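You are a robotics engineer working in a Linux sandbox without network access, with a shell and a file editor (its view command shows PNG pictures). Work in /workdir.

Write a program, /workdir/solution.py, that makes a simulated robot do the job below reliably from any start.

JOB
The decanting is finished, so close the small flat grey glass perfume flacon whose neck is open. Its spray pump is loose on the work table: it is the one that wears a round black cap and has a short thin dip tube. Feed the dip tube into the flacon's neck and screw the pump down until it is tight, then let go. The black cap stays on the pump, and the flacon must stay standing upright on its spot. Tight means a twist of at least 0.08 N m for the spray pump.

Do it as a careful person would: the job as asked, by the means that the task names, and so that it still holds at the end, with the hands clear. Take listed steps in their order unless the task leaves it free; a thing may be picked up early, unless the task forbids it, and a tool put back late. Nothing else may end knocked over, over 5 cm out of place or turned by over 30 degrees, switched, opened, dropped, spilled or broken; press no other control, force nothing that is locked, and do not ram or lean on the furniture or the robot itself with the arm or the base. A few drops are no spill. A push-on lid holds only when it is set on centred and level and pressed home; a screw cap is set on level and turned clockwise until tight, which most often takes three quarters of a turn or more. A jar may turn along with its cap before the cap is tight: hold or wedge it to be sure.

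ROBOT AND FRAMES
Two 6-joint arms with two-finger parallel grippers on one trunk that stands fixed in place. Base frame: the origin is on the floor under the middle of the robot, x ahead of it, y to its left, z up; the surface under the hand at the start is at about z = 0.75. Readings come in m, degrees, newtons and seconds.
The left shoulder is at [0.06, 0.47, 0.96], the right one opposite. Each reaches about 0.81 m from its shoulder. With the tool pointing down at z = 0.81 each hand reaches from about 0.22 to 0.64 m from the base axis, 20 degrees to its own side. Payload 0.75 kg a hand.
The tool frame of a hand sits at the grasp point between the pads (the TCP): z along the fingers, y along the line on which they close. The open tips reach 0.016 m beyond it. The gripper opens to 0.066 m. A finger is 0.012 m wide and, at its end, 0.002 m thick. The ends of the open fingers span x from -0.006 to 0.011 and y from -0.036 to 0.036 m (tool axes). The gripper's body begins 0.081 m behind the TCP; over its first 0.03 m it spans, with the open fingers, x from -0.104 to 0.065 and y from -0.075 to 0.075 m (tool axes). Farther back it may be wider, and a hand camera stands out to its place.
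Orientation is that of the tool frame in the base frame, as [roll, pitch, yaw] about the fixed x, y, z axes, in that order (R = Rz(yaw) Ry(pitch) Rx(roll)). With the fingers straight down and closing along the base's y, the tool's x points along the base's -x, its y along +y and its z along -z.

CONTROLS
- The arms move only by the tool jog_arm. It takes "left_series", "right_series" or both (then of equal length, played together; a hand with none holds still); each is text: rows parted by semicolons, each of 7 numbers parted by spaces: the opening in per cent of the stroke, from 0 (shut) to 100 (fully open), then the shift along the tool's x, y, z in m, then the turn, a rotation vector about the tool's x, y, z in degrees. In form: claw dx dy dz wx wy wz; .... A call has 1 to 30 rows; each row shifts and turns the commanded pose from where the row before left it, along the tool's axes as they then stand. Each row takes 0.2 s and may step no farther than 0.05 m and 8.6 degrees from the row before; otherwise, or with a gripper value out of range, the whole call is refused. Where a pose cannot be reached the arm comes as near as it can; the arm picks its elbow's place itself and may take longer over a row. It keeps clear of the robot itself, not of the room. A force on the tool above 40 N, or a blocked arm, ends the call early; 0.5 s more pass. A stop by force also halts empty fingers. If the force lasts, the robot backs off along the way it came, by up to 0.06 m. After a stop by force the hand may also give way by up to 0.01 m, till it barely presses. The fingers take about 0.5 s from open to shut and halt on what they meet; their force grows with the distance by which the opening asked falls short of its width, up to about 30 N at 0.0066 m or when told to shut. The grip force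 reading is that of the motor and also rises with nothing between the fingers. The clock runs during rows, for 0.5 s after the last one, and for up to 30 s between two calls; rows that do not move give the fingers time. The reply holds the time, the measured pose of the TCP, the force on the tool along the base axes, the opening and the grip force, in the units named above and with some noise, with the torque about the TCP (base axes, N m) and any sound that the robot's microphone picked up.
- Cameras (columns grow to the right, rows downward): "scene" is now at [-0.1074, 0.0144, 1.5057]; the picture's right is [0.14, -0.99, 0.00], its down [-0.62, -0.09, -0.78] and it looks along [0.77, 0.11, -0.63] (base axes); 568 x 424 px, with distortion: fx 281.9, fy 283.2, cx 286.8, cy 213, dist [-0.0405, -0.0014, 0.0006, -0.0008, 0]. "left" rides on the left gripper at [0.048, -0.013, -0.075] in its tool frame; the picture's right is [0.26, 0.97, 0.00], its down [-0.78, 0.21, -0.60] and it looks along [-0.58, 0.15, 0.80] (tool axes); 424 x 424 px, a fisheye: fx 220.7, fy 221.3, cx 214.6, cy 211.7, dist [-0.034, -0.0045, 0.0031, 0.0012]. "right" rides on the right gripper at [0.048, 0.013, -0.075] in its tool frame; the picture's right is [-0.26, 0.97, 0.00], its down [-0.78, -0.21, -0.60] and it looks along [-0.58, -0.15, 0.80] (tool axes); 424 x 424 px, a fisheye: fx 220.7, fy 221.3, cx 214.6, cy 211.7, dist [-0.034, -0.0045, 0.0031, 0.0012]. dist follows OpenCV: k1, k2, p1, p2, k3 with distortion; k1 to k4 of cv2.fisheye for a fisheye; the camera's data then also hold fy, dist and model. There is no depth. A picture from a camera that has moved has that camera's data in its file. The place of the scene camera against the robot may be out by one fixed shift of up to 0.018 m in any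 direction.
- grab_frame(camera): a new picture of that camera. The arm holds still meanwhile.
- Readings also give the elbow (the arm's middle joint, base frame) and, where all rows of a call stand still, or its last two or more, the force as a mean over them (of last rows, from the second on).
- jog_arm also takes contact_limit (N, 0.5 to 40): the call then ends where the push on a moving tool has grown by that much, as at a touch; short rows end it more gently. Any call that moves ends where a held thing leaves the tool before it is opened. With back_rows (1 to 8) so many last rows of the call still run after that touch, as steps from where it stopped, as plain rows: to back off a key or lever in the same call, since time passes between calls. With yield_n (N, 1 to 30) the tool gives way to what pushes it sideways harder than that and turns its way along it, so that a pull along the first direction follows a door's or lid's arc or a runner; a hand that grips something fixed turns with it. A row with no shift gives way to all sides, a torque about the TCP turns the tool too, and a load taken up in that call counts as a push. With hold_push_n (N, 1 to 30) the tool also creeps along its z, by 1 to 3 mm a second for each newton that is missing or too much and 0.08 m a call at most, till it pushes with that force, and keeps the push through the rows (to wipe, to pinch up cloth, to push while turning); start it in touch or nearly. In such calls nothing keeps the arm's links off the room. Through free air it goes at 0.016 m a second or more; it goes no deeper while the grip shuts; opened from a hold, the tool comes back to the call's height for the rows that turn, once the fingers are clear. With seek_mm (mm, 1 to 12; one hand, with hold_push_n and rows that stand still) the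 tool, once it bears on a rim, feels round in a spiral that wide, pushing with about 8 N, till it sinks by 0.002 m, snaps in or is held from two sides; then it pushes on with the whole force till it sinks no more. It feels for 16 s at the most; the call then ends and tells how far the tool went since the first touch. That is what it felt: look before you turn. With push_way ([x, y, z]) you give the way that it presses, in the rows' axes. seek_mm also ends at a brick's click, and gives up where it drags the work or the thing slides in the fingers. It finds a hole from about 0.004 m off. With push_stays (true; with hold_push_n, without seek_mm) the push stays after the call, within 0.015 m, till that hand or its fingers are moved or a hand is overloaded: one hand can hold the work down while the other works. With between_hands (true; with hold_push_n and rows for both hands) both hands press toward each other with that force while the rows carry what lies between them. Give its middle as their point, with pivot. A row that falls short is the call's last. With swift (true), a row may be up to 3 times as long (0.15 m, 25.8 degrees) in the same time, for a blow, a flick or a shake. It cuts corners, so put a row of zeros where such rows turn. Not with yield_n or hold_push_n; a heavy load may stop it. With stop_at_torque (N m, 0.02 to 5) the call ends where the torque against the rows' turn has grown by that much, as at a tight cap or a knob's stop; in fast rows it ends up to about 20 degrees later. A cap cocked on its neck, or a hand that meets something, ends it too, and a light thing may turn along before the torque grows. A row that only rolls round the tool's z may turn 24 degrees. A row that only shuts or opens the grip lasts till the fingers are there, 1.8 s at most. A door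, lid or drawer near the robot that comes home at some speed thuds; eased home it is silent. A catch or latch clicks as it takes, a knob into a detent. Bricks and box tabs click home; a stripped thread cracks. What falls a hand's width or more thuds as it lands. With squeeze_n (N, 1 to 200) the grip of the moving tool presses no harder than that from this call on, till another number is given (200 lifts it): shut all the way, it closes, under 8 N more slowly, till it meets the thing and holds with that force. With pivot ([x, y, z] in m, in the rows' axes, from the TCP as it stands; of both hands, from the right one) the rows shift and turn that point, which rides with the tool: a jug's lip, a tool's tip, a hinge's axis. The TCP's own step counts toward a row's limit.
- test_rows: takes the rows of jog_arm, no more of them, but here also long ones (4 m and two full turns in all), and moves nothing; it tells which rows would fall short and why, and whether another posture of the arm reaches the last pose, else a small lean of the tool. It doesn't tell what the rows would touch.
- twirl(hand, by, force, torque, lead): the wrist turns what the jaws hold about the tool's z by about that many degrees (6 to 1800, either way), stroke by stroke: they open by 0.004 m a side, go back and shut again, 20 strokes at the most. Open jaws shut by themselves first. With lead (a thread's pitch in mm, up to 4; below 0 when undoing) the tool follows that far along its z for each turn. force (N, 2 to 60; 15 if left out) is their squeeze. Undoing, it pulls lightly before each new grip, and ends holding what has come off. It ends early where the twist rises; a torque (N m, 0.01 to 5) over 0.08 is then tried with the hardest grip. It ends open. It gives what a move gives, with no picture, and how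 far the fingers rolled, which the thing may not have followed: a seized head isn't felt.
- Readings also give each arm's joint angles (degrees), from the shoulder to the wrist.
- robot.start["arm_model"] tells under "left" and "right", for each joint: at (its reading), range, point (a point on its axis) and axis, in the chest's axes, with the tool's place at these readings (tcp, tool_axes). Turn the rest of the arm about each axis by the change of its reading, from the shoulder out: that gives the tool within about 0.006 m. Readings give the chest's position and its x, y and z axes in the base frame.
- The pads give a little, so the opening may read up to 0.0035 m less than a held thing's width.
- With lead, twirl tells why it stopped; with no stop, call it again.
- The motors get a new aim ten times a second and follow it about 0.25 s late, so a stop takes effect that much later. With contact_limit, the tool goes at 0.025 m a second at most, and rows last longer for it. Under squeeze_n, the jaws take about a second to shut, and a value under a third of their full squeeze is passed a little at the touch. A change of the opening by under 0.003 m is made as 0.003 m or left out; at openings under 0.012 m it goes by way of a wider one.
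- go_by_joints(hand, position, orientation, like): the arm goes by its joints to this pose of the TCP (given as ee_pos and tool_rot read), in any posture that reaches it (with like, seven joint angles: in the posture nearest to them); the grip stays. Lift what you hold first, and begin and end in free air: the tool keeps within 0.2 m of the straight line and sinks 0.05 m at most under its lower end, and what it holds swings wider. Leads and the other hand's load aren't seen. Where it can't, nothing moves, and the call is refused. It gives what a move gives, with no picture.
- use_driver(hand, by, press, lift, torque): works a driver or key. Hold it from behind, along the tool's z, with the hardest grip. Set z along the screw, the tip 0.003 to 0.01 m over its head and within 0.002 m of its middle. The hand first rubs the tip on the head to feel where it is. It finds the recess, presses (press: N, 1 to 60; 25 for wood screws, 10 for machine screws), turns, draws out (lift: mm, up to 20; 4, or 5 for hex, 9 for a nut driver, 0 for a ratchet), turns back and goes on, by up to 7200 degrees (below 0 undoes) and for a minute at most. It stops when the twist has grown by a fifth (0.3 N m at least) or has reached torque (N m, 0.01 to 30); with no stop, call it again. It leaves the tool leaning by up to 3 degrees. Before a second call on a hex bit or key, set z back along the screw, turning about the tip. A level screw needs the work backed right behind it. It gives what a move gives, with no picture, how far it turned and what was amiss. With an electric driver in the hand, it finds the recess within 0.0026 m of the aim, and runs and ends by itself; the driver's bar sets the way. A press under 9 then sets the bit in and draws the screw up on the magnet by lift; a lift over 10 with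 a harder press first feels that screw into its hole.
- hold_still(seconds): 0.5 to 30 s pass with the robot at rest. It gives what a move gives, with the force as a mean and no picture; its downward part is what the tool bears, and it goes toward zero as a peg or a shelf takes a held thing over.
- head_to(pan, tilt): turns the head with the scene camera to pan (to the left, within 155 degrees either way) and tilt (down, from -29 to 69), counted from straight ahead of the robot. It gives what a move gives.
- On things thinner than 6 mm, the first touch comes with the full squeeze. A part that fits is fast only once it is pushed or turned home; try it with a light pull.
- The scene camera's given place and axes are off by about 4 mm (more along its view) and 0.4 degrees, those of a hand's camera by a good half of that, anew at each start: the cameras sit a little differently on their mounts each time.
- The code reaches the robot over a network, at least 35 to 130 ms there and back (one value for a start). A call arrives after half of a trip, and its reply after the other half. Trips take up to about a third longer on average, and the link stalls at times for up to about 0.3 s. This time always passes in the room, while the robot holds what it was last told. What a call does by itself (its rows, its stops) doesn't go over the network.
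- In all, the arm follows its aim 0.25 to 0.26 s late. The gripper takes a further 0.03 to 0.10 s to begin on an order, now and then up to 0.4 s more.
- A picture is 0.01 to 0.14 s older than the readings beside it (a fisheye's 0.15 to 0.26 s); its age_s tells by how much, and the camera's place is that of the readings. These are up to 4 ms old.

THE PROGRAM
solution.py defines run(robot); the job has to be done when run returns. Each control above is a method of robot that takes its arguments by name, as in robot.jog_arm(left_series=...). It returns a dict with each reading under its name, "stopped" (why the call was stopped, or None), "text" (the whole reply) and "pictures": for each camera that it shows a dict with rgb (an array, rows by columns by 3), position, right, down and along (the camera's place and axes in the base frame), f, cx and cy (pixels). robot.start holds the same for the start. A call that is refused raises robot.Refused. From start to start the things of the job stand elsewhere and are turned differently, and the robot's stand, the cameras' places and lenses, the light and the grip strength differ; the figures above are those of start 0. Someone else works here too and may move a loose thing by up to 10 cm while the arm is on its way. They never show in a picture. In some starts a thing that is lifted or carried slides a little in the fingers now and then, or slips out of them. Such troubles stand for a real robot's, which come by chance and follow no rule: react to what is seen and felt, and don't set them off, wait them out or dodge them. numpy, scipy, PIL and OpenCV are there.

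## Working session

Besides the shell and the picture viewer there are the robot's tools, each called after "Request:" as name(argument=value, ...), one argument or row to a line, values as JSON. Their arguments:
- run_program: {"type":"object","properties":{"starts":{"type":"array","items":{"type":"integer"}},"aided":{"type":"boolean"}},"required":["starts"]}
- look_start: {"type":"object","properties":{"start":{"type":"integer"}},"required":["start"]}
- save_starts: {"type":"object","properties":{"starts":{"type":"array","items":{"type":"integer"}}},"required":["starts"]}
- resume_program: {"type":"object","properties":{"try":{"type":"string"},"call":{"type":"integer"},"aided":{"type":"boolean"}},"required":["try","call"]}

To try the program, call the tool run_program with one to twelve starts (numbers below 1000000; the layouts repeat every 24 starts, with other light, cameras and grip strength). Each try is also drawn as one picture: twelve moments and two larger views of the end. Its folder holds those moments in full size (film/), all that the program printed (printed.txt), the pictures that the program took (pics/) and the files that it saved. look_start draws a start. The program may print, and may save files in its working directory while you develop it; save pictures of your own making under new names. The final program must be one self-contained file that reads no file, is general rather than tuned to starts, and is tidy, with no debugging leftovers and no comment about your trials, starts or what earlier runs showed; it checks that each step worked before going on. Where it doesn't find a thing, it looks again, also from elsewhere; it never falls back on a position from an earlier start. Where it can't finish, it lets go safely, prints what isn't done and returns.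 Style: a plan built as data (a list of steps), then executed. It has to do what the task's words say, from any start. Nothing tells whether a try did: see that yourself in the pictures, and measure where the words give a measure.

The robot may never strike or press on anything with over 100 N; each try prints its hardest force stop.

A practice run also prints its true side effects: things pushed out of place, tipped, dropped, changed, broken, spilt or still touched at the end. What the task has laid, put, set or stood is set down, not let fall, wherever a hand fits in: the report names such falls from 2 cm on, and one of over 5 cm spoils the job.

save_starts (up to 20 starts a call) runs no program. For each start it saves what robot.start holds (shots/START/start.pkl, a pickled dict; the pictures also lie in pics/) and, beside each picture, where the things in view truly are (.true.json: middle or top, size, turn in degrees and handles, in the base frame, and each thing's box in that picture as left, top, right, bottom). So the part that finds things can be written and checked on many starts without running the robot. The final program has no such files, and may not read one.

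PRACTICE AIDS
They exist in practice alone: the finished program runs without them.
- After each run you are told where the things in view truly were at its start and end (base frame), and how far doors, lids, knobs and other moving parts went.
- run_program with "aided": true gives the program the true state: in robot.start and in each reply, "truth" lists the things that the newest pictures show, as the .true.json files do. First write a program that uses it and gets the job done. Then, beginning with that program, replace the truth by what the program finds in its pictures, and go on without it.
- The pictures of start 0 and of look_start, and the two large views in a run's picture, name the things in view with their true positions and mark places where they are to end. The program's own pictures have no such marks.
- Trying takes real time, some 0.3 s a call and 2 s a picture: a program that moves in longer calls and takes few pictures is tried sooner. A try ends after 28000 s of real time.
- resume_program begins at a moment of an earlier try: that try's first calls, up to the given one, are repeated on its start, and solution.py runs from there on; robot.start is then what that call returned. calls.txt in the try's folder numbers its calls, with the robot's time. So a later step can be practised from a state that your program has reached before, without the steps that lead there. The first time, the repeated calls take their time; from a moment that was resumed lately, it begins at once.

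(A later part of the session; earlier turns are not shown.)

```bash
cd /workdir; cat src/c_arm.py src/h_plan.py; cat dev/aid.py dev/exp8.py
```

```text
# ---------------------------------------------------------------- arms

FULL_OPENING = 0.066
REACH = 0.578                                           # farther out, joint friction reads as a large force
PLAY = np.array([0.16, 0.63, 0.4, 0.2, 0.2, 0.2])       # degrees by which friction holds each joint back
MOST_BIAS = np.array([0.3, 0.4, 0.7, 0.8, 0.8, 0.8])    # and by which its sag may differ from the usual
STIFFNESS = np.array([5.0, 5.4, 7.0, 1.0, 1.0, 1.0])    # N m per degree
SHOULDER = np.eye(6)[1]

Posture = namedtuple("Posture", "place axes elbow wrist")


class Linkage:
    """Kinematics of one arm, for many poses at once, with the wrist always bent the same way."""

    def __init__(self, start, side):
        model = start["arm_model"][side]
        shoulder, elbow, wrist = np.array(model["point"])[[1, 3, 5]]
        self.sign = -1 if side == "left" else 1
        self.shoulder = np.array(start["chest position"]) + shoulder
        self.upper, self.fore = length(elbow - shoulder), length(wrist - elbow)
        self.hand = length(np.array(model["tcp"]) - wrist)
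        ahead = (elbow - shoulder) @ heading(self.sign * model["at"][0])
        self.crank = np.degrees(np.arctan2(ahead, (elbow - shoulder)[2])) - model["at"][1]
        self.limits = np.delete(np.array(model["range"]), 2, 0) + [4, -4]
        self.limits[2, 0] = self.bend(REACH) + self.crank
        self.limits[4, 0] = 12

    def bend(self, distance):
        cosine = (distance ** 2 - self.upper ** 2 - self.fore ** 2) / (2 * self.upper * self.fore)
        return np.degrees(np.arccos(np.clip(cosine, -1, 1)))

    def posture(self, joints):
        q = np.moveaxis(np.asarray(joints), -1, 0)
        base = about("z", self.sign * q[0])
        elbow = self.shoulder + (base @ about("y", q[1] + self.crank))[..., 2] * self.upper
        fore = base @ about("y", q[1] + q[2])
        wrist = elbow + fore[..., 2] * self.fore
        axes = fore @ about("z", self.sign * q[3]) @ about("y", q[4]) @ about("z", self.sign * q[5])
        return Posture(wrist + axes[..., 2] * self.hand, axes, elbow, wrist)

    def joints(self, place, axes):
        wrist = place - axes[..., 2] * self.hand - self.shoulder
        bend = self.bend(length(wrist))
        lifted = np.arctan2(self.fore * np.sin(np.radians(bend)), self.upper + self.fore * np.cos(np.radians(bend)))
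        pitch = np.degrees(np.arctan2(length(wrist[..., :2]), wrist[..., 2]) - lifted)
        m = np.swapaxes(about("z", azimuth(wrist)) @ about("y", pitch + bend), -1, -2) @ axes
        return np.stack([self.sign * azimuth(wrist), pitch - self.crank, bend + self.crank,
                         self.sign * azimuth(m[..., 2]), np.degrees(np.arccos(np.clip(m[..., 2, 2], -1, 1))),
                         self.sign * np.degrees(np.arctan2(m[..., 2, 1], -m[..., 2, 0]))], -1)

    def slack(self, joints):
        """Degrees to the nearest limit; below zero where the posture is not to be used."""
        return np.minimum(joints - self.limits[:, 0], self.limits[:, 1] - joints).min(-1)

    def jacobian(self, joints):
        """Shift (m) and turn (degrees) of the tool for each degree of each joint."""
        now, moved = self.posture(joints), self.posture(joints + 0.01 * np.eye(6))
        return np.hstack([moved.place - now.place, turn_vector(moved.axes @ now.axes.T)]).T / 0.01

    def band(self, joints):
        """The middle and the half width of the commands that leave these joints standing.

        The shoulder sags and sticks the more, the farther out it carries the wrist."""
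        out = length((self.posture(joints).wrist - self.shoulder)[:2])
        return joints + SHOULDER * (0.72 - 2.8 * out), PLAY + SHOULDER * 1.1 * out

    def bearing(self, joints, force):
        """By how much the commands must lead for the tool to bear down with this force."""
        return -np.degrees(self.jacobian(joints)[2]) * force / STIFFNESS


class Link:
    """The robot and its latest readings."""

    def __init__(self, robot):
        self.robot, self.readings = robot, robot.start

    def call(self, control, **arguments):
        try:
            reply = getattr(self.robot, control)(**arguments)
        except self.robot.Refused as refusal:
            raise Setback(f"{control} was refused: {refusal}") from refusal
        self.readings = {**self.readings, **reply}
        return reply

    def view(self, camera, hand=None):
        return View(self.call("grab_frame", camera=camera)["pictures"][camera], hand)


class Arm:
    """One arm, steered by its joints so that their play and sag can be allowed for."""

    def __init__(self, link, side):
        self.link, self.side = link, side
        self.linkage = Linkage(link.robot.start, side)
        self.camera = np.array([0.048, 0.013 * self.linkage.sign, -0.075])
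        self.opening = min(float(self.read("gripper_width")), FULL_OPENING)
        self.load = None            # the held pump, in the tool's frame
        self.aim = self.joints      # the joints as commanded
        self.bias = np.zeros(6)     # how far the friction's band has been found to be off

    def read(self, name):
        return np.array(self.link.readings[f"{self.side}_{name}"], float)

    @property
    def place(self):
        return self.read("ee_pos")

    @property
    def axes(self):
        return Rotation.from_euler("xyz", self.read("tool_rot"), degrees=True).as_matrix()

    @property
    def joints(self):
        """The joint readings, refined by the finer reading of the tool's place."""
        joints = np.delete(self.read("joint angles"), 2)
        miss = self.place - self.linkage.posture(joints).place
        system = np.vstack([self.linkage.jacobian(joints)[:3] * 1000, np.eye(6)])
        return joints + np.linalg.lstsq(system, np.r_[miss * 1000, np.zeros(6)], rcond=None)[0]

    @property
    def strain(self):
        """Where each command lies within the friction's band: at -1 or 1 the joint is about to move."""
        middle, play = self.linkage.band(self.joints)
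        return (self.aim - middle - self.bias) / play

    def in_base(self, sight):
        return Sight(self.place + self.axes @ sight.place, self.axes @ sight.axes, sight.score)

    def in_tool(self, sight):
        return Sight((sight.place - self.place) @ self.axes, self.axes.T @ sight.axes, sight.score)

    def view(self):
        return self.link.view(self.side, (self.place, self.axes, float(self.read("gripper_width"))))

    def rows(self, aims, pace):
        """Rows that lead the command through these joint values, at a share of the greatest pace."""
        joints = [self.aim]
        for aim in aims:
            fine = self.linkage.posture(np.linspace(joints[-1], aim, 9))
            shift = length(np.diff(fine.place, axis=0)).max() * 8
            twist = length(turn_vector(fine.axes[1:] @ fine.axes[:-1].transpose(0, 2, 1))).max() * 8
            count = max(shift / 0.045, twist / 8.2, np.abs(aim - joints[-1]).max() / 10) / pace
            joints.extend(np.linspace(joints[-1], aim, max(1, int(np.ceil(count))) + 1)[1:])
        places, axes, _, _ = self.linkage.posture(np.array(joints))
        return [[*((places[i + 1] - places[i]) @ axes[i]), *turn_vector(axes[i].T @ axes[i + 1])]
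                for i in range(len(joints) - 1)]

    def command(self, aims, pace=1.0, rest=1, **options):
        """Send the command through these joint values; returns why it was stopped, or None."""
        claw = 100 * self.opening / FULL_OPENING
        rows = [" ".join(f"{v:.6f}" for v in (claw, *row)) for row in self.rows(aims, pace) + [[0] * 6] * rest]
        stopped = None
        while rows and not stopped:
            series = {f"{self.side}_series": ";".join(rows[:30])}
            stopped, rows = self.link.call("jog_arm", **series, **options)["stopped"], rows[30:]
        if len(aims):
            self.aim = np.array(aims[-1])
        if stopped or np.abs(self.aim - self.joints).max() > 12:
            self.aim = self.joints
        return stopped

    def lead(self, joints, strain, force=0.0):
        """The command that strains these joints so against their friction and bears down with a force."""
        middle, play = self.linkage.band(joints)
        return middle + self.bias + strain * play + self.linkage.bearing(joints, force)

    def follow(self, path, pace=1.0):
        """Draw the joints along a path, taking up their play wherever they reverse."""
        last, strain, aims = self.joints, self.strain, []
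        for joints in path:
            way, far = np.sign(joints - last), np.abs(joints - last)
            needed = np.where(far > 1, way, np.where(far > 0.03, way * np.maximum(way * strain, 0.85), strain))
            if np.abs(needed - strain).max() > 1 and far.max() > 0.6:
                aims.append(self.lead(last, needed))
            aims.append(self.lead(joints, needed))
            last, strain = joints, needed
        stopped = self.command(aims, pace)
        if stopped:
            raise Setback(f"the {self.side} arm was stopped: {stopped}")
        if length(self.linkage.posture(last).place - self.place) > 0.012:
            raise Setback(f"something holds the {self.side} arm back")
        self.bias = np.clip(self.bias + 0.35 * (far > 1) * np.clip(last - self.joints, -1, 1), -MOST_BIAS, MOST_BIAS)

    def bear_along(self, path, force, pace=1.0, **options):
        """Follow a path while bearing down with about this force; returns why it was stopped, or None."""
        path = np.array([self.joints, *path])
        speed = np.gradient(path, axis=0) if len(path) > 1 else np.zeros((1, 6))
        loaded, moving = np.sign(self.linkage.bearing(path[0], force)), np.clip(np.abs(speed) / 0.15 - 0.5, 0, 1)
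        strains = moving * np.sign(speed) + (1 - moving) * loaded
        return self.command([self.lead(*pair, force) for pair in zip(path, strains)], pace, **options)

    def relax(self):
        """Take the push off the tool without moving it."""
        self.command([self.lead(self.joints, np.clip(self.strain, -0.6, 0.6) * (1 - SHOULDER))])

    def line(self, place, axes):
        """The joints along a straight line from where the tool is."""
        twist = turn_vector(axes @ self.axes.T)
        count = int(np.ceil(max(1, length(place - self.place) / 0.025, length(twist) / 8)))
        share = np.arange(1, count + 1)[:, None] / count
        return self.linkage.joints(self.place + share * (place - self.place), turn(share * twist) @ self.axes)

    def move(self, place, axes=None, within=None, pace=0.6):
        """Move in a straight line, and then trim the pose until it is right to `within` metres."""
        axes = self.axes if axes is None else axes
        path = self.line(place, axes)
        jumps = np.abs(np.diff([self.joints, *path], axis=0)).max()
        if self.linkage.slack(path).min() < min(-9, self.linkage.slack(self.joints) - 1) or jumps > 60:
            raise Setback(f"the {self.side} arm cannot reach there")
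        self.follow(path, pace)
        for _ in range(4 if within else 0):
            if length(place - self.place) < within and length(turn_vector(axes @ self.axes.T)) < 1.2:
                break
            self.trim(place, axes)

    def trim(self, place, axes):
        """A small step toward a pose that avoids reversing the stickiest joints."""
        joints, strain = self.joints, self.strain
        weights = np.repeat([1 / 0.0003, 1 / 0.5], 3)
        system = np.vstack([self.linkage.jacobian(joints) * weights[:, None], 0.7 * np.eye(6)])
        wanted = np.r_[np.r_[place - self.place, turn_vector(axes @ self.axes.T)] * weights, np.zeros(6)]
        options = []
        for used in ([0, 1, 2, 3, 4, 5], [0, 2, 3, 4, 5], [0, 3, 4, 5]):
            change = np.zeros(6)
            change[used] = np.linalg.lstsq(system[:, used], wanted, rcond=None)[0]
            reversing = (change * strain < -0.02) @ [0, 4, 1, 0, 0, 0]
            options.append((((system @ change - wanted) ** 2).sum() + reversing, change))
        self.follow([joints + min(options, key=lambda option: option[0])[1]])

    def lower(self, most, step=0.002, line=None):
        """Go down in short steps, along the plumb line of a pose, until something bears the tool; returns whether it does."""
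        start, stalls = self.place, 0
        through, axes = line or (start, self.axes)
        for _ in range(int(most / step) + 12):
            height = self.place[2]
            if stalls == 2 or start[2] - height > most - step / 2:
                break
            (self.trim if self.strain[1] > 0.7 else self.move)(np.r_[through[:2], height - step], axes)
            stalls = stalls + 1 if height - self.place[2] < 0.4 * step and self.strain[1] > 1.25 else 0
        return start[2] - self.place[2] < most - step / 2

    def open(self, opening):
        if abs(opening - self.opening) > 0.001:
            self.opening, self.load = opening, None
            self.command([], rest=2)

    def shut(self, force):
        self.opening = 0.0
        if self.command([], squeeze_n=force):
            self.command([], squeeze_n=force)

    def holds_cap(self):
        return self.opening == 0 and abs(self.read("gripper_width") - 2 * CAP_RADIUS + 0.001) < 0.004


# ---------------------------------------------------------------- the plan

Step = namedtuple("Step", "aim action when")

PLAN = [
    Step("raise the hands", Job.back_off, {LOST, AWKWARD, CARRIED, HANDY, HELD, SUNK, ON_NECK, TIGHT}),
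    Step("look at the neck", Job.inspect_neck, {LOST, ON_NECK, TIGHT}),
    Step("find the flacon", Job.find_flacon, {LOST, CARRIED, HELD}),
    Step("find the pump", Job.find_pump, {LOST}),
    Step("take the pump to move it", Job.take_to_move, {AWKWARD}),
    Step("lay the pump within reach", Job.lay_down, {CARRIED}),
    Step("take the pump to feed it", Job.take_to_feed, {HANDY}),
    Step("hold the pump over the neck", Job.come_over_neck, {HELD}),
    Step("aim the tube at the mouth", Job.aim_tube, {HELD}),
    Step("feed the tube into the neck", Job.feed_tube, {HELD}),
    Step("sink the pump onto the neck", Job.sink_housing, {HELD}),
    Step("leave the pump on the neck", Job.leave_pump, {SUNK}),
    Step("bring the fingers round the cap", Job.learn_stroke, {ON_NECK}),
    Step("screw the pump down", Job.run_down, {ON_NECK}),
    Step("tighten the pump", Job.prove_tight, {ON_NECK}),
    Step("let go", Job.back_off, {TIGHT}),
    Step("look at the closed flacon", Job.check_closed, {TIGHT}),
]
RETREAT = [
    PLAN[0],
    Step("put the pump down", Job.lay_down, {CARRIED, HELD}),
    Step("take the hands away", Job.park_both, {LOST, AWKWARD, HANDY, ON_NECK, TIGHT}),
]
ROUNDS = 10


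def execute(job, steps):
    """Do those of the steps that the state of the job calls for, up to the first setback."""
    try:
        for step in steps:
            if job.state in step.when:
                print(step.aim)
                step.action(job)
    except Setback as setback:
        print("setback:", setback)


def run(robot):
    job = Job(robot)
    for _ in range(ROUNDS):
        execute(job, PLAN)
        if job.state == DONE:
            print("done: the pump is tight on the flacon")
            return
    execute(job, RETREAT)
    print(f"not done: the pump is {job.state}")


# ======== development wrapper
import pickle, traceback, sys
np.set_printoptions(precision=4, suppress=True, linewidth=170)
LOG = []; STATE = {'n': 0, 'truth': {}, 'time': 0}
NAMES = {'small perfume flacon': 'F', 'round flacon cap': 'C', 'spray pump': 'P'}
def _mm(v): return np.round(np.asarray(v) * 1000, 1)
_call = Link.call
def call(self, control, **a):
    r = _call(self, control, **a); STATE['n'] += 1; STATE['time'] = self.readings.get('time')
    T = {}
    for t in r.get('truth') or []:
        if t['name'] in NAMES:
            k = NAMES[t['name']]
            if k == 'P':
                c = [x for x in r['truth'] if x['name'] == 'round flacon cap']
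                if not c or length(np.array(c[0]['centre']) - t['centre']) > 0.035: continue
            T[k] = (np.array(t['centre']), t['yaw'], t['tilt'])
    if control == 'grab_frame':
        STATE['truth'] = T
        for p in r['pictures'].values(): p['n'] = STATE['n']; p['cam'] = a['camera']; p['truth'] = T; p['boxes'] = {NAMES[t['name']]: t.get('box') for t in r.get('truth') or [] if NAMES.get(t['name']) in T and length(np.array(t['centre']) - T[NAMES[t['name']]][0]) < 1e-6}
        print('  [%d t=%.0f] %s' % (STATE['n'], STATE['time'], a['camera']), ' '.join('%s%s y%.0f t%.0f' % (k, _mm(v[0]).astype(int), v[1], v[2]) for k, v in sorted(T.items())))
    elif r.get('stopped') or r.get('sound'): print('  [%d] stop' % STATE['n'], r.get('stopped'), r.get('sound'))
    return r
Link.call = call
def _kind(score): return 'flacon' if score in (body_score, open_score) else 'closed' if score is closed_score else 'pump'
_refine = refine
def refine(score, view, guess, *a, **k):
    s = _refine(score, view, guess, *a, **k); kind = _kind(score); T = view.picture.get('truth', {})
    t = T.get('F' if kind != 'pump' else 'C'); e = _mm(s.place - t[0] - (0.026 * UP if kind != 'pump' else 0)) if t else None
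    if not STATE.get('seek'): print('      %s %.2f moved %s err %s ax %s' % (kind, s.score, _mm(s.place - guess.place), e, s.axes[:, 2].round(2)), 'yaw %.0f' % wrap(azimuth(s.axes[:, 0]) - t[1], 180) if t and kind != 'pump' else '')
    if not STATE.get('seek'): LOG.append(dict(op='refine', kind=kind, n=view.picture.get('n'), guess=tuple(guess), args=a, kw=getattr(score, 'keywords', {}), out=tuple(s), step=STATE.get('step')))
    return s
_seek = seek
def seek(score, view, guess, *a, **k):
    STATE['seek'] = True; s = _seek(score, view, guess, *a, **k); STATE['seek'] = False; kind = _kind(score); T = view.picture.get('truth', {})
    t = T.get('F' if kind != 'pump' else 'C'); e = _mm(s.place - t[0] - (0.026 * UP if kind != 'pump' else 0)) if t else None
    print('      seek %s %.2f moved %s err %s ax %s' % (kind, s.score, _mm(s.place - guess.place), e, s.axes[:, 2].round(2)))
    LOG.append(dict(op='seek', kind=kind, n=view.picture.get('n'), guess=tuple(guess), args=a, out=tuple(s), step=STATE.get('step')))
    return s
PICS = {}
def _logged(f, kind):
    def g(view, centre, half):
        r = f(view, centre, half); s = r[0]
        print('      search %s %.2f/%.2f %s az %.0f' % (kind, s.score, r[1].score if len(r) > 1 else 0, _mm(s.place), azimuth(s.axes[:, 0 if kind == 'flacon' else 2])))
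        LOG.append(dict(op='search', kind=kind, n=view.picture.get('n'), args=(centre, half), out=tuple(s), step=STATE.get('step')))
        return r
    return g
search_pump, search_flacon = _logged(search_pump, 'pump'), _logged(search_flacon, 'flacon')
_view = View.__init__
def _init(self, picture, hand=None):
    _view(self, picture, hand); picture['hand'] = hand; PICS[picture.get('n', 0)] = picture
View.__init__ = _init
def _trace(cls, name, show):
    f = getattr(cls, name)
    def g(self, *a, **k):
        r = f(self, *a, **k); print('   ', name, show(self, r, *a)); return r
    setattr(cls, name, g)
_trace(Job, 'plan_carry', lambda s, r: (round(r[0], 1), r[1].side, [int(x) for x in r[2]]))
_trace(Job, 'plan_feed_grip', lambda s, r: (round(r[0], 1), r[1].side))
_trace(Job, 'plan_feed', lambda s, r: (r[0], r[1].round(3), r[2][:, 2].round(2), r[2][:, 0].round(2)))
_trace(Arm, 'shut', lambda s, r, f: (s.side, float(s.read('gripper_width')), s.place, s.read('ft_force')))
_sight_mouth = Job.sight_mouth
def sight_mouth(self, shown):
    n0 = len(LOG); r = _sight_mouth(self, shown)
    T = STATE['truth']; out = '    sight_mouth way %s tube %s' % (_mm(r[0]), r[1].round(3)); true = None
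    if len(T) == 3:
        true = T['F'][0] + 0.026 * UP - T['C'][0], unit(T['P'][0] - T['C'][0])
        out += ' TRUE %s %s t%s ERR %s' % (_mm(true[0]), true[1].round(2), T['C'][2], _mm(r[0] - true[0]))
    LOG.append(dict(op='mouth', n=STATE['n'], first=n0, shown=shown, out=r, true=true)); print(out)
    return (true[0], r[1]) if CHEAT and true else r
Job.sight_mouth = sight_mouth
_trace(Job, 'plan_stroke', lambda s, r: (r[0].side, r[1].span, r[1].first[:, 2].round(2), r[1].first[:, 0].round(2)))
_trace(Stroke, 'learn', lambda s, r, *a: 'lean %.1f tilt %s' % (np.degrees(s.leans[-1][1]), turn_vector(s.tilt).round(1)))
_trace(Job, 'twist', lambda s, r, *a: '%s turned %.0f %s' % (a, s.turned, r))
_trace(Job, 'come_round', lambda s, r, *a: '%.1f' % r)
_trace(Job, 'capped', lambda s, r, v, *a: '%s cap %.2f body %.2f' % (r, mark(capped_score, v, *s.table.flacon[:2]), mark(body_score, v, *s.table.flacon[:2])))
_trace(Arm, 'move', lambda s, r, p, *a: '%s to %s miss %s F %s call %d' % (s.side, _mm(p), _mm(s.place - p), s.read('ft_force').round(0), STATE['n']) if not STATE.get('lower') else '\b')
_lower = Arm.lower
def lower(self, *a, **k):
    STATE['lower'] = True; out = sys.stdout; sys.stdout = open('/dev/null', 'w'); z = self.place[2]
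    try: r = _lower(self, *a, **k)
    finally: STATE['lower'] = False; sys.stdout = out
    print('    lower', r, 'by %.1f' % ((z - self.place[2]) * 1e3), _mm(self.place), self.read('ft_force').round(0), 'call', STATE['n']); return r
Arm.lower = lower
def _pushy(name):
    f = getattr(Arm, name)
    def g(self, *a, **k):
        F = self.read('ft_force').round(0); z = _mm(self.place); r = f(self, *a, **k); print('   ', name, z, F, '->', _mm(self.place), self.read('ft_force').round(0), 'strain', self.strain.round(1), 'call', STATE['n'])
        if PEEK and name == 'bear_along': self.link.call('grab_frame', camera=self.side)
        return r
    setattr(Arm, name, g)
_pushy('relax'); _pushy('bear_along')
_command = Arm.command
def command(self, aims, *a, **k):
    before = (self.aim.copy(), self.joints, self.place, self.strain); r = _command(self, aims, *a, **k)
    LOG.append(dict(op='cmd', n=STATE['n'], side=self.side, before=before, aim=self.aim.copy(), joints=self.joints, place=self.place, strain=self.strain, bias=self.bias.copy(), F=self.read('ft_force'), text=self.link.readings.get('text', '')[:200]))
    return r
Arm.command = command
def _marked(step):
    def action(job):
        if STATE['n'] > 900: raise SystemExit('too many calls')
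        STATE['step'] = step.aim; print('== call', STATE['n'], 't', STATE['time']); return step.action(job)
    return step._replace(action=action)
PLAN[:] = [_marked(s) for s in PLAN]
_run = run
def run(robot):
    out = sys.stdout; sys.stdout = open('debug.txt', 'w')
    try:
        if robot.start['time'] > 1: resume(robot)
        _run(robot)
    except BaseException: traceback.print_exc(file=sys.stdout)
    finally:
        pickle.dump((LOG, PICS), open('log.pkl', 'wb')); sys.stdout.close(); sys.stdout = out
        print(''.join(open('debug.txt').readlines()[-1:])[:200])

def resume(robot):
    aims = {}; print(robot.start.keys())
    if 'arm_model' not in robot.start: robot.start['arm_model'] = pickle.load(open('/workdir/shots/0/start.pkl', 'rb'))['arm_model']
    for side in ('left', 'right'):
        place = np.array(robot.start[side + '_ee_pos']) + 0.02 * UP; rot = robot.start[side + '_tool_rot']
        r = robot.go_by_joints(hand=side, position=list(place), orientation=list(rot), like=list(robot.start[side + '_joint angles'])); robot.start.update(r)
        aims[side] = Linkage(robot.start, side).joints(place, Rotation.from_euler('xyz', rot, degrees=True).as_matrix())
    robot.start['pictures'] = {'scene': robot.grab_frame(camera='scene')['pictures']['scene']}
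    _init = Job.__init__
    def init(self, robot):
        _init(self, robot); self.state = ON_NECK
        for arm in self.arms: arm.aim = aims[arm.side]; print(arm.side, 'strain', arm.strain)
        F = [t for t in robot.grab_frame(camera='left')['truth'] + robot.grab_frame(camera='right')['truth'] if t['name'] == 'small perfume flacon'][0]
        self.table.flacon = Sight(np.array(F['centre']) + 0.026 * UP + [0.004, -0.004, 0], about('z', F['yaw']), 1)
        self.feeds = [0]
    Job.__init__ = init
CHEAT = False; PEEK = False

def peek(job, what):
    job.arm.view(); t = STATE['truth']
    print('TEST', what, 'tool', _mm(job.arm.place), job.arm.read('ft_force').round(0), {k: (_mm(v[0]).astype(int).tolist(), v[1], v[2]) for k, v in t.items()})
def lift_test(job):
    arm = job.arm; job.grip_cap(); peek(job, 'gripped'); start = arm.place
    for h in (0.008, 0.02):
        arm.move(start + h * UP); peek(job, 'lifted')
    job.state = DONE
def quick(self):
    arm, stroke = self.arm, self.stroke = self.plan_stroke()
    self.park(self.other(arm)); arm.open(FULL_OPENING); axes = stroke.axes(0.0)
    self.travel(arm, screw_place(self.mouth + SEATED * UP, axes) - 0.07 * axes[:, 2], axes)
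    for reach, back in ((0.03, 0.03), (0.008, 0.005), (0.008, 0.002)):
        self.sight_cap(reach); arm.move(screw_place(self.cap.place, axes) - back * axes[:, 2], axes, 0.002)
    for share in (0, 0.5, 1): stroke.caps[float(share)] = self.cap.place
    lift_test(self)
PLAN[:] = [s if s.aim != 'bring the fingers round the cap' else _marked(Step('test', quick, {ON_NECK})) for s in PLAN]
ROUNDS = 2
```

```bash
cd /workdir; cat src/d_planning.py src/a_geometry.py
```

```text
# ---------------------------------------------------------------- planning

DECK_EDGE, DECK_TOP = 0.22, 0.795       # the robot's own platform
CLUTTER_TOP = 0.93                      # whatever is not bare wood may stand this high
GLARE = 40                              # looking this way, the lamp's reflection hides the white tube
PAD = np.array([0.001, 0.0, 0.009])     # where the cap's middle lies between the fingers
PICK_OPENING = 0.036
HOVER = 0.075                           # this far over a grip the hand clears the flacon
FEED_SLANT = 35                         # the lean of the grip that can stand the pump upright

# Balls that cover a finger (outward from the pad, along z, radius) and the rest of a hand (x, y, z, radius).
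FINGER_BALLS = np.array([[0.002, 0.010, 0.006], [0.005, -0.002, 0.008], [0.007, -0.017, 0.011],
                         [0.011, -0.036, 0.016], [0.015, -0.060, 0.022]])
HAND_BALLS = np.array([[0, y, -0.097, 0.024] for y in (-0.055, -0.02, 0.02, 0.055)] + [
    [0.048, 0, -0.090, 0.022], [-0.05, 0, -0.115, 0.025], [-0.083, 0, -0.105, 0.028],
    [0, 0, -0.14, 0.04], [0, 0, -0.2, 0.045]])
TIP_CORNERS = np.array(list(product((-0.006, 0.011), (-0.02, 0.02), (0.016,))))
FINGERTIPS = 4                          # so many of the balls come first and may reach the table


def balls(arm, joints, opening, load=None):
    """Centres and radii of balls that cover an arm, the wider the less sure their place is."""
    place, axes, elbow, wrist = arm.linkage.posture(joints)
    half = max(opening / 2, CAP_RADIUS)
    hand = np.vstack([[[0.002, side * (half + y), z, r] for y, z, r in FINGER_BALLS for side in (1, -1)],
                      HAND_BALLS])
    if load:
        hand = np.vstack([hand, [*load.place, CAP_HALF], [*(load.place + TUBE_END * load.axes[:, 2]), 0.002]])
    centres = place[..., None, :] + hand[:, :3] @ np.swapaxes(axes, -1, -2)
    forearm = wrist[..., None, :] + np.linspace(0.25, 1, 4)[:, None] * (elbow - wrist)[..., None, :]
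    radii = hand[:, 3] + np.minimum(0.05 * length(hand[:, :3]), 0.008)
    return np.concatenate([centres, forearm], -2), np.r_[radii, [0.05] * 4]


def gap_between(first, second):
    """The least gap between two sets of balls."""
    distances = length(first[0][..., :, None, :] - second[0][..., None, :, :])
    return (distances - first[1][:, None] - second[1]).min((-1, -2))


def shortfall(value, wanted, scale):
    return (np.maximum(wanted - value, 0) / scale) ** 2


class Table:
    """What stands in the arms' way: the clutter round the bare wood, the robot's deck and the flacon."""

    def __init__(self, view):
        self.flacon = None
        self.chart(view)

    def chart(self, view):
        grid = table_map((0.4, 0.0), (0.45, 0.6), TABLE)
        wood = cv2.morphologyEx(np.uint8(view.wood(view.project(grid)) > 0.2), cv2.MORPH_OPEN, disc(0.008))
        bare = cv2.morphologyEx(wood, cv2.MORPH_CLOSE, disc(0.05)) | (grid[..., 0] < DECK_EDGE + 0.04)
        inside, outside = (cv2.distanceTransform(np.uint8(m), cv2.DIST_L2, 5) for m in (bare, 1 - bare))
        self.corner, self.free = grid[0, 0, :2], (inside - outside) * MAP_STEP

    def room(self, points):
        """The level distance to the nearest clutter."""
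        cells = np.clip((points[..., :2] - self.corner) / MAP_STEP, 0, np.array(self.free.shape) - 1).astype(int)
        return self.free[cells[..., 0], cells[..., 1]]

    def from_flacon(self, points):
        half = np.array([FLACON_HALF_WIDTH, FLACON_HALF_DEPTH])
        local = (points - self.flacon.place) @ about("z", azimuth(self.flacon.axes[:, 0]))
        aside = np.maximum(np.abs(local[..., :2]) - half, 0)
        return np.hypot(length(aside), np.maximum(points[..., 2] - TABLE - FLACON_HEIGHT + 0.006, 0))

    def gap(self, cover, flacon=True):
        """The least gap between a set of balls and anything that stands here."""
        centres, radii = cover
        x, z = centres[..., 0], centres[..., 2]
        gaps = [np.where(np.arange(len(radii)) < FINGERTIPS, 1.0, z - TABLE),
                np.hypot(np.maximum(x - DECK_EDGE, 0), np.maximum(z - DECK_TOP, 0)),
                np.hypot(np.maximum(self.room(centres) + 0.03, 0), np.maximum(z - CLUTTER_TOP, 0))]
        if flacon and self.flacon:
            gaps.append(self.from_flacon(centres))
        return (np.min(gaps, 0) - radii).min(-1)

    def cost(self, arm, places, axes, opening, rise=0.0, flacon=True):
        """How awkward tool poses are, together with the poses `rise` above them; infinite where they cannot be."""
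        total = 0
        for height in {0.0, rise / 2, rise}:
            joints = arm.linkage.joints(places + height * UP, axes)
            slack, gap = arm.linkage.slack(joints), self.gap(balls(arm, joints, opening), flacon)
            here = (shortfall(slack, 12, 8) + shortfall(joints[..., 4], 28, 12)
                    + shortfall(gap, 0.02, 0.008) + shortfall(gap, 0.007, 0.002))
            total = np.maximum(total, np.where((slack > 0) & (gap > -0.003), here, np.inf))
        return total


def lowest_tip(axes):
    """How far the lowest fingertip lies over the tool's origin."""
    return (TIP_CORNERS @ axes[..., 2, :, None])[..., 0].min(-1)


def grip_pose(cap, tube, slant, spin, roll=0.0):
    """Tool poses that take a lying pump by its cap, slanted toward the tube and rolled about it."""
    axes = about("z", tube) @ about("x", roll) @ leaning(0.0, slant, spin)
    places = cap - axes @ PAD
    lowest = lowest_tip(axes) - axes[..., 2, :] @ PAD + CAP_RADIUS
    return places + axes[..., 2] * (np.maximum(0.0015 - lowest, 0) / axes[..., 2, 2])[..., None], axes


def feed_pose(mouth, toward, height):
    """Tool poses that hold the pump upright with the cap's middle this far over the mouth."""
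    axes = leaning(toward, 90.0 - FEED_SLANT)
    return mouth + height * UP - axes @ PAD, axes


def screw_place(cap, axes):
    """Where the tool grips the upright cap, high enough to keep the fingertips off the flacon."""
    return cap + 0.003 * UP - axes @ PAD


class Stroke:
    """A clockwise turn of the tool about the upright cap, corrected by how the hand's camera sees the cap along it."""

    def __init__(self, first, span):
        self.first, self.span = first, span
        self.caps, self.leans = {}, []
        self.tilt, self.pull = np.eye(3), np.zeros(3)
        self.drift = np.zeros(3)        # how far the flacon has been dragged from its spot

    def axes(self, share):
        return self.tilt @ about("z", -self.span * np.asarray(share)) @ self.first

    def share(self, arm):
        twist = self.tilt.T @ arm.axes @ self.first.T @ about("z", self.span / 2)
        return 0.5 - turn_vector(twist)[2] / self.span

    def learn(self, share, eye, cap):
        """Take in a sighting of the cap; only its lean across the line of sight is trusted."""
        across = unit(np.cross(UP, cap.place - eye))
        self.caps[share] = cap.place
        self.leans.append((across[:2], across @ cap.axes[:, 2]))
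        sides, leans = map(np.array, zip(*self.leans))
        lean = np.linalg.solve(sides.T @ sides + 0.05 * np.eye(2), sides.T @ leans)
        self.tilt = turn(np.degrees(np.cross(UP, np.r_[lean, 1.0])))

    def shift(self, way):
        self.caps = {share: place + way for share, place in self.caps.items()}
        self.drift = self.drift + way * LEVEL

    def renew(self, cap):
        """Begin at the cap's new place, and from now on pull against the way that it was dragged."""
        dragged = cap - self.caps[0.0]
        self.shift(dragged)
        self.pull = np.clip(self.pull - 0.9 * dragged, -0.007, 0.007) * LEVEL

    def pose(self, share):
        curve = np.polyfit(list(self.caps), list(self.caps.values()), 2)
        axes = self.axes(share)
        return screw_place(np.power.outer(share, [2, 1, 0]) @ curve, axes), axes

    def path(self, arm, degrees, step):
        """The joints, in steps, along the first so many degrees of the stroke, beginning where the tool is."""
        shares = np.linspace(0, degrees / self.span, 1 + round(degrees / step))
        places, axes = self.pose(shares)
        joints = arm.linkage.joints(places + np.outer(shares, self.pull), axes)
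        return joints[1:] - joints[0] + arm.joints


def viewpoints(arm, target):
    """Tool poses that have the target in the part of the hand's picture beyond the fingers, and the lines of sight."""
    toward, lean, spin, distance = choices(range(0, 360, 15), range(0, 81, 10), (0, 180), (0.13, 0.16, 0.2, 0.25))
    axes = leaning(toward, lean, spin)
    sight = unit([0.033, 0, 0.016] - arm.camera) * distance[:, None]
    return target - apply(axes, arm.camera + sight), axes, apply(axes, sight)


def elevation(sight):
    return np.degrees(np.arcsin(-unit(sight)[..., 2]))


def dazzle(sight):
    """How much a line of sight runs into the glare on the table."""
    return shortfall(np.hypot(wrap(azimuth(sight) - GLARE), 0.7 * (elevation(sight) - 25)), 45, 10)


def cheapest(costs, what):
    if not np.isfinite(np.min(costs)):
        raise Setback(f"there is no room or reach to {what}")
    return np.unravel_index(np.argmin(costs), np.shape(costs))


def route(table, arm, other, goal):
    """Joint corners of the shortest way to a goal that stays high and clear of the table's things and the other arm."""
    def exits(joints):
        place, axes, _, _ = arm.linkage.posture(joints)
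        options = [joints - [0, lift, 0, 0, 0, 0] for lift in (0, 5, 12, 22, 35)]
        options += list(arm.linkage.joints(place + np.outer([0.06, 0.12], 0.5 * UP - axes[:, 2]), axes))
        return [q for q in options if q is options[0] or (arm.linkage.slack(q) > -9 and np.abs(q - joints).max() < 50)]

    start, others = arm.joints, balls(other, other.joints, other.opening, other.load)
    ways = []
    for out, back in product(exits(start), exits(goal)):
        corners = np.array([start, out, back, goal])
        path = np.vstack([np.linspace(a, b, n) for a, b, n in zip(corners, corners[1:], (5, 30, 5))])
        cover = balls(arm, path, arm.opening, arm.load)
        lowest = (cover[0][..., 2] - cover[1]).min(-1) - TABLE - FLACON_HEIGHT
        gaps = np.array([table.gap(cover), gap_between(cover, others), lowest])
        wanted = np.minimum(np.minimum(gaps[:, :1], gaps[:, -1:]) - 0.002, 0.025)
        lack = np.maximum(wanted - gaps, 0).max()
        ways.append((1e4 * lack + np.abs(np.diff(corners, axis=0)).max(1).sum(), lack, corners[1:]))
    _, lack, corners = min(ways, key=lambda way: way[0])
    if lack > 0.015:
        raise Setback(f"the {arm.side} arm has no clear way")
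    return corners
"""Close the small perfume flacon: feed its spray pump into the neck and screw it tight."""
from collections import namedtuple
from functools import partial
from itertools import product

import cv2
import numpy as np
from scipy.linalg import block_diag
from scipy.spatial.transform import Rotation

UP = np.array([0.0, 0.0, 1.0])
LEVEL = np.array([1.0, 1.0, 0.0])
TABLE = 0.75

# The pump, measured along its axis from the middle of its black cap.
CAP_RADIUS, CAP_HALF, HOUSING_END, TUBE_END = 0.011, 0.014, 0.022, 0.047
# The flacon, measured from the middle of its mouth.
FLACON_HEIGHT, FLACON_HALF_WIDTH, FLACON_HALF_DEPTH = 0.052, 0.027, 0.0115
SEATED = 0.008          # height of the cap's middle over the mouth when the pump sits on the thread


class Setback(Exception):
    """A step did not work out."""


# ---------------------------------------------------------------- geometry

def unit(v):
    v = np.asarray(v, float)
    return v / np.linalg.norm(v, axis=-1, keepdims=True)


def length(v):
    return np.linalg.norm(v, axis=-1)


def turn(vector):
    """Rotation matrix of a rotation vector in degrees."""
    return Rotation.from_rotvec(vector, degrees=True).as_matrix()


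def turn_vector(matrix):
    return Rotation.from_matrix(matrix).as_rotvec(degrees=True)


def about(axis, degrees):
    """Rotation matrices about one of the base axes."""
    angle = np.radians(np.asarray(degrees, float))
    k = "xyz".index(axis)
    i, j = (k + 1) % 3, (k + 2) % 3
    matrix = np.zeros(angle.shape + (3, 3))
    matrix[..., k, k] = 1
    matrix[..., i, i] = matrix[..., j, j] = np.cos(angle)
    matrix[..., j, i], matrix[..., i, j] = np.sin(angle), -np.sin(angle)
    return matrix


def apply(matrix, vector):
    return (matrix @ np.asarray(vector, float)[..., None])[..., 0]


def heading(degrees):
    return about("z", degrees)[..., 0]


def azimuth(v):
    return np.degrees(np.arctan2(v[..., 1], v[..., 0]))


def wrap(degrees, period=360):
    return (degrees + period / 2) % period - period / 2


def frame(z, y):
    z = unit(z)
    y = unit(y - z * (y @ z))
    return np.column_stack([np.cross(y, z), y, z])


def righting(direction):
    """The least rotation that points a downward direction straight down."""
    return turn(np.degrees(np.cross(direction, -UP)))


def leaning(toward, lean, spin=0.0):
    """Tool axes with the fingers `lean` degrees off the vertical, pointing to the azimuth `toward`.

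    With no spin the hand camera is on the lower side."""
    return about("z", toward) @ about("y", 180.0 - np.asarray(lean)) @ about("z", spin)


def ring(radius, z, count=24):
    return heading(np.arange(count) * 360 / count) * radius + z * UP


def slab(a, b, chamfer, z):
    return np.array([[i * x, j * y, z] for i in (1, -1) for j in (1, -1)
                     for x, y in ((a, b - chamfer), (a - chamfer, b))])


def choices(*ranges):
    """Every combination of the given values, as one array for each range."""
    return np.array(list(product(*ranges)), float).T
```

Request:
resume_program(
  try="033_start50",
  call=157,
  aided=true,
)

```text
start 50: the program ran to its end; ended at 237 s after 36 calls; force stops 0; side effects: flacon grey overcap is still touched; picture: runs/037_start50/film.png
truly, at the start (base frame, m): small perfume flacon middle [0.291, -0.074, 0.776], turned -40.0 degrees; toner cap middle [0.601, -0.264, 0.918], turned 178.0 degrees; toner bottle middle [0.601, -0.264, 0.835], turned 178.0 degrees; flacon cap middle [0.579, -0.179, 0.764], turned 93.0 degrees; sample cap middle [0.633, -0.239, 0.815], turned 90.0 degrees; white-capped sample tube middle [0.633, -0.239, 0.781], turned 90.0 degrees; spray pump middle [0.451, 0.031, 0.76], turned -114.0 degrees; flacon cap middle [0.583, -0.071, 0.764], turned 84.0 degrees; round flacon cap middle [0.474, 0.02, 0.76], turned -114.0 degrees; green perfume flacon middle [0.631, -0.176, 0.764], turned 93.0 degrees; test tube middle [0.598, 0.092, 0.832], turned 90.0 degrees; test tube middle [0.6, 0.117, 0.832], turned 90.0 degrees; test tube middle [0.596, 0.067, 0.832], turned 90.0 degrees; test tube middle [0.602, 0.142, 0.832], turned 90.0 degrees; test tube middle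 [0.603, 0.167, 0.832], turned 90.0 degrees; black perfume flacon middle [0.636, -0.077, 0.764], turned 84.0 degrees
truly, at the end (base frame, m): small perfume flacon middle [0.29, -0.076, 0.791], turned -42.0 degrees; round flacon cap middle [0.291, -0.075, 0.826], turned 26.0 degrees; flacon cap middle [0.583, -0.071, 0.764], turned 84.0 degrees; flacon cap middle [0.579, -0.179, 0.764], turned 93.0 degrees; large storage basket middle [0.476, 0.482, 0.83], turned 89.0 degrees; test tube middle [0.596, 0.067, 0.832], turned 90.0 degrees; test tube middle [0.598, 0.092, 0.832], turned 90.0 degrees; white wiping cloth middle [0.475, 0.42, 0.754], its own corners [[0.538, 0.364, 0.754], [0.52, 0.492, 0.754], [0.411, 0.477, 0.754], [0.429, 0.348, 0.755]], 100% lying open; black perfume flacon middle [0.636, -0.077, 0.764], turned 84.0 degrees; test tube middle [0.6, 0.117, 0.832], turned 90.0 degrees; dropper cap middle [0.647, 0.0, 0.806], turned 125.0 degrees; toner bottle middle [0.601, -0.264, 0.835], turned 178.0 degrees; dropper bottle middle [0.647, 0.0, 0.785], turned 125.0 degrees; green perfume flacon middle [0.631, -0.176, 0.764], turned 93.0 degrees; test tube rack middle [0.613, 0.104, 0.786], turned 86.0 degrees; toner cap middle [0.601, -0.264, 0.918], turned 178.0 degrees
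done: the pump is tight on the flacon
```

Request:
resume_program(
  try="033_start50",
  call=171,
  aided=true,
)

```text
start 50: the program ran to its end; ended at 254 s after 37 calls; force stops 0; side effects: flacon grey overcap is still touched; picture: runs/038_start50/film.png
truly, at the start (base frame, m): small perfume flacon middle [0.291, -0.074, 0.776], turned -40.0 degrees; toner cap middle [0.601, -0.264, 0.918], turned 178.0 degrees; toner bottle middle [0.601, -0.264, 0.835], turned 178.0 degrees; flacon cap middle [0.579, -0.179, 0.764], turned 93.0 degrees; sample cap middle [0.633, -0.239, 0.815], turned 90.0 degrees; white-capped sample tube middle [0.633, -0.239, 0.781], turned 90.0 degrees; spray pump middle [0.451, 0.031, 0.76], turned -114.0 degrees; flacon cap middle [0.583, -0.071, 0.764], turned 84.0 degrees; round flacon cap middle [0.474, 0.02, 0.76], turned -114.0 degrees; green perfume flacon middle [0.631, -0.176, 0.764], turned 93.0 degrees; test tube middle [0.598, 0.092, 0.832], turned 90.0 degrees; test tube middle [0.6, 0.117, 0.832], turned 90.0 degrees; test tube middle [0.596, 0.067, 0.832], turned 90.0 degrees; test tube middle [0.602, 0.142, 0.832], turned 90.0 degrees; test tube middle [0.603, 0.167, 0.832], turned 90.0 degrees; black perfume flacon middle [0.636, -0.077, 0.764], turned 84.0 degrees
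truly, at the end (base frame, m): small perfume flacon middle [0.292, -0.076, 0.789], turned -38.0 degrees; round flacon cap middle [0.293, -0.075, 0.823], turned -38.0 degrees; flacon cap middle [0.583, -0.071, 0.764], turned 84.0 degrees; flacon cap middle [0.579, -0.179, 0.764], turned 93.0 degrees; large storage basket middle [0.476, 0.482, 0.83], turned 89.0 degrees; test tube middle [0.596, 0.067, 0.832], turned 90.0 degrees; test tube middle [0.598, 0.092, 0.832], turned 90.0 degrees; white wiping cloth middle [0.475, 0.42, 0.754], its own corners [[0.538, 0.364, 0.754], [0.52, 0.492, 0.754], [0.411, 0.477, 0.754], [0.429, 0.348, 0.755]], 100% lying open; black perfume flacon middle [0.636, -0.077, 0.764], turned 84.0 degrees; test tube middle [0.6, 0.117, 0.832], turned 90.0 degrees; dropper cap middle [0.647, 0.0, 0.806], turned 125.0 degrees; toner bottle middle [0.601, -0.264, 0.835], turned 178.0 degrees; dropper bottle middle [0.647, 0.0, 0.785], turned 125.0 degrees; green perfume flacon middle [0.631, -0.176, 0.764], turned 93.0 degrees; test tube rack middle [0.613, 0.104, 0.786], turned 86.0 degrees; toner cap middle [0.601, -0.264, 0.918], turned 178.0 degrees
done: the pump is tight on the flacon
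```

Request:
resume_program(
  try="033_start50",
  call=184,
  aided=true,
)

```text
start 50: the program ran to its end; ended at 265 s after 32 calls; force stops 0; side effects: flacon grey overcap is still touched; picture: runs/039_start50/film.png
truly, at the start (base frame, m): small perfume flacon middle [0.291, -0.074, 0.776], turned -40.0 degrees; toner cap middle [0.601, -0.264, 0.918], turned 178.0 degrees; toner bottle middle [0.601, -0.264, 0.835], turned 178.0 degrees; flacon cap middle [0.579, -0.179, 0.764], turned 93.0 degrees; sample cap middle [0.633, -0.239, 0.815], turned 90.0 degrees; white-capped sample tube middle [0.633, -0.239, 0.781], turned 90.0 degrees; spray pump middle [0.451, 0.031, 0.76], turned -114.0 degrees; flacon cap middle [0.583, -0.071, 0.764], turned 84.0 degrees; round flacon cap middle [0.474, 0.02, 0.76], turned -114.0 degrees; green perfume flacon middle [0.631, -0.176, 0.764], turned 93.0 degrees; test tube middle [0.598, 0.092, 0.832], turned 90.0 degrees; test tube middle [0.6, 0.117, 0.832], turned 90.0 degrees; test tube middle [0.596, 0.067, 0.832], turned 90.0 degrees; test tube middle [0.602, 0.142, 0.832], turned 90.0 degrees; test tube middle [0.603, 0.167, 0.832], turned 90.0 degrees; black perfume flacon middle [0.636, -0.077, 0.764], turned 84.0 degrees
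truly, at the end (base frame, m): small perfume flacon middle [0.279, -0.08, 0.788], turned -42.0 degrees; round flacon cap middle [0.28, -0.079, 0.822], turned -93.0 degrees; flacon cap middle [0.583, -0.071, 0.764], turned 84.0 degrees; flacon cap middle [0.579, -0.179, 0.764], turned 93.0 degrees; large storage basket middle [0.476, 0.482, 0.83], turned 89.0 degrees; test tube middle [0.596, 0.067, 0.832], turned 90.0 degrees; white wiping cloth middle [0.475, 0.42, 0.754], its own corners [[0.538, 0.364, 0.754], [0.52, 0.492, 0.754], [0.411, 0.477, 0.754], [0.429, 0.348, 0.755]], 100% lying open; test tube middle [0.598, 0.092, 0.832], turned 90.0 degrees; black perfume flacon middle [0.636, -0.077, 0.764], turned 84.0 degrees; toner bottle middle [0.601, -0.264, 0.835], turned 178.0 degrees; test tube middle [0.6, 0.117, 0.832], turned 90.0 degrees; dropper cap middle [0.647, 0.0, 0.806], turned 125.0 degrees; green perfume flacon middle [0.631, -0.176, 0.764], turned 93.0 degrees; dropper bottle middle [0.647, 0.0, 0.785], turned 125.0 degrees; toner cap middle [0.601, -0.264, 0.918], turned 178.0 degrees; test tube rack middle [0.613, 0.104, 0.786], turned 86.0 degrees
done: the pump is tight on the flacon
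```

```bash
cd /workdir; grep TEST runs/03[789]*/debug.txt; export OMP_NUM_THREADS=1; python t_s.py 033_start50; cat t_s.py t_k.py
```

```text
runs/037_start50/debug.txt:TEST gripped tool [288.2 -72.  820.6] [-2. -2.  0.] {'F': ([292, -72, 776], -41.0, 0), 'C': ([292, -72, 811], 26.0, 0)}
runs/037_start50/debug.txt:TEST lifted tool [286.3 -74.6 821.3] [  0.   1. -10.] {'F': ([290, -76, 777], -41.0, 1), 'C': ([290, -75, 812], 26.0, 1)}
runs/037_start50/debug.txt:TEST lifted tool [287.1 -74.2 835.3] [ -0.   0. -10.] {'F': ([290, -76, 791], -42.0, 2), 'C': ([291, -75, 826], 26.0, 2)}
runs/038_start50/debug.txt:TEST gripped tool [290.8 -72.7 821.5] [-3. -5.  0.] {'F': ([294, -72, 776], -38.0, 1), 'C': ([294, -72, 811], -38.0, 1)}
runs/038_start50/debug.txt:TEST lifted tool [289.3 -74.5 822.5] [ 2.  3. -9.] {'F': ([292, -75, 777], -38.0, 2), 'C': ([293, -74, 812], -38.0, 2)}
runs/038_start50/debug.txt:TEST lifted tool [289.9 -75.2 833.9] [  0.   1. -10.] {'F': ([292, -76, 789], -38.0, 3), 'C': ([293, -75, 823], -38.0, 3)}
runs/039_start50/debug.txt:TEST gripped tool [279.3 -74.9 820. ] [6. 8. 2.] {'F': ([282, -74, 776], -42.0, 0), 'C': ([282, -74, 810], -93.0, 0)}
runs/039_start50/debug.txt:TEST lifted tool [277.7 -78.2 820.5] [ 4.  8. -9.] {'F': ([280, -78, 776], -42.0, 1), 'C': ([280, -77, 811], -93.0, 1)}
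runs/039_start50/debug.txt:TEST lifted tool [276.8 -79.6 831.8] [  0.   0. -11.] {'F': ([279, -80, 788], -42.0, 2), 'C': ([280, -79, 822], -93.0, 2)}
033_start50
  plan_stroke ('right', 150, array([ 0., -0., -1.]), array([ 0.71, -0.71, 0. ]))
  learn lean -3.7 tilt [2.6 2.4 0. ]
  learn lean -0.8 tilt [2.5 2.5 0. ]
  learn lean -0.6 tilt [2.5 2.4 0. ]
 twist 72, 22, 24 turned 71 False F[ 0 2 16] F[ 0 7 17] | F moved [ 1 -1] turned -3, cap turned 64 z811 | seen -3.6
 twist 72, 22, 24 turned 141 False F[ 6 8 17] F[-2 1 18] | F moved [-11 -1] turned 4, cap turned 55 z810 | seen 4.8
 twist 150, 20, 14 turned 288 False F[ 1 5 17] F[-6 0 16] | F moved [13 -1] turned 5, cap turned 141 z811 | seen 7.5
 twist 150, 20, 14 turned 437 False F[ 2 6 17] F[-7 -6 14] | F moved [2 0] turned 1, cap turned 150 z810 | seen 0.5
 twist 150, 20, 14 turned 585 False F[ 0 2 17] F[ 0 3 18] | F moved [1 0] turned 1, cap turned 150 z810 | seen -2.7
 twist 72, 24, 24 turned 655 False F[ 3 7 16] F[-1 3 18] | F moved [-1 -1] turned 1, cap turned 73 z810 | seen 4.1
 twist 72, 24, 14 turned 725 False F[-2 -2 13] F[-2 -1 21] | F moved [-8 0] turned 1, cap turned 57 z810 | seen 3.5
 twist 42, 24, 7 turned 766 False F[ 4 7 17] F[ 5 10 18] | F moved [-1 -3] turned 2, cap turned 34 z810 | seen 6.7
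"per-stroke summary: t_s.py 032_start50 ..."
import sys,re,numpy as np
for d in sys.argv[1:]:
    t=open(f'runs/{d}/debug.txt').read(); t=t[t.find('bring the fingers'):]; print(d); F=C=None; pend=''
    for l in t.splitlines():
        m=re.search(r'C\[ *(-?\d+) +(-?\d+) +(-?\d+)\] y(-?\d+) t(\d+) F\[ *(-?\d+) +(-?\d+) +(-?\d+)\] y(-?\d+) t(\d+)',l)
        if m:
            x=np.array(m.groups(),int); 
            if pend and F is not None: pend+=' | F moved %s turned %d, cap turned %d z%d'%(x[5:7]-F[5:7],-((x[8]-F[8]+180)%360-180),(F[3]-x[3]+60)%360-60,x[2])
            F=x
        if 'bear_along' in l: b=re.findall(r'\[([^\]]*)\]',l); force='F'+str(np.array(b[3].split(),float).astype(int)); pend0=(pend0+' ' if 'F' in locals().get('pend0','') and len(pend0)<18 else '')+force
        if l.startswith('    twist'): pend='  '+re.sub(r'np.float64|np.int64|\(|\)','',l.strip())[:42]+' '+pend0; pend0=''; pend=re.sub(r'(\d+)\.\d{3,}',r'\1',pend)
        if 'come_round' in l and pend: print(re.sub(' +',' ',pend),'| seen',l.split()[-1]); pend=''
        if re.match('setback|tighten|    plan_stroke|    learn',l): print(' ',re.sub(' +',' ',l.strip())[:110])
"commands of a run: t_k.py run from to"
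from tools import *
import sys
exec(source('ab'))
L,P=pickle.load(open(glob.glob(f'runs/{sys.argv[1]}/log.pkl')[0],'rb')); a,b=int(sys.argv[2]),int(sys.argv[3])
np.set_printoptions(precision=1,suppress=True,linewidth=220,sign=' ')
for n in range(a,b+1):
    for e in L:
        if e['op']=='cmd' and e['n']==n:
            print(n,e['side'][0],'daim',e['aim']-e['before'][0],'dq',e['joints']-e['before'][1],'dp',(e['place']-e['before'][2])*1e3,'st',e['strain'],'F',e['F'].round(0).astype(int),*(['q',e['joints'].round(0).astype(int),'b',e['bias']] if len(sys.argv)>4 else []))
    if n in P and 'F' in P[n].get('truth',{}): T=P[n]['truth']; print(n,'pic',{k:((v[0]*1e3).astype(int).tolist(),v[1],v[2]) for k,v in T.items() if k!='P'})
```

```bash
cd /workdir; grep -n -E "twist|come_round|^  \[" runs/033_start50/debug.txt | awk 'NR>0' | sed -n '/\[18[0-9] /,$p' | cut -c1-150 | head -50
```

```text
233:  [184 t=236] right C[282 -74 810] y-93 t0 F[282 -74 776] y-42 t0
237:    come_round 4.8
247:    twist (150, 20, 14) turned 288 False
249:  [199 t=258] right C[296 -74 811] y126 t0 F[295 -75 776] y-47 t0
253:    come_round 7.5
261:    twist (150, 20, 14) turned 437 False
263:  [212 t=278] right C[298 -75 810] y-24 t0 F[297 -75 776] y-48 t0
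267:    come_round 0.5
275:    twist (150, 20, 14) turned 585 False
277:  [223 t=295] right C[298 -75 810] y-174 t0 F[298 -75 776] y-49 t0
281:    come_round -2.7
289:    twist (72, 24, 24) turned 655 False
291:  [234 t=308] right C[297 -76 810] y113 t0 F[297 -76 776] y-50 t0
295:    come_round 4.1
304:    twist (72, 24, 14) turned 725 False
306:  [245 t=323] right C[289 -76 810] y56 t0 F[289 -76 776] y-51 t0
310:    come_round 3.5
319:    twist (42, 24, 7) turned 766 False
321:  [255 t=336] right C[288 -79 810] y22 t0 F[288 -79 776] y-53 t0
325:    come_round 6.7
332:  [259 t=343] right C[288 -79 810] y22 t0 F[288 -79 776] y-53 t0
```

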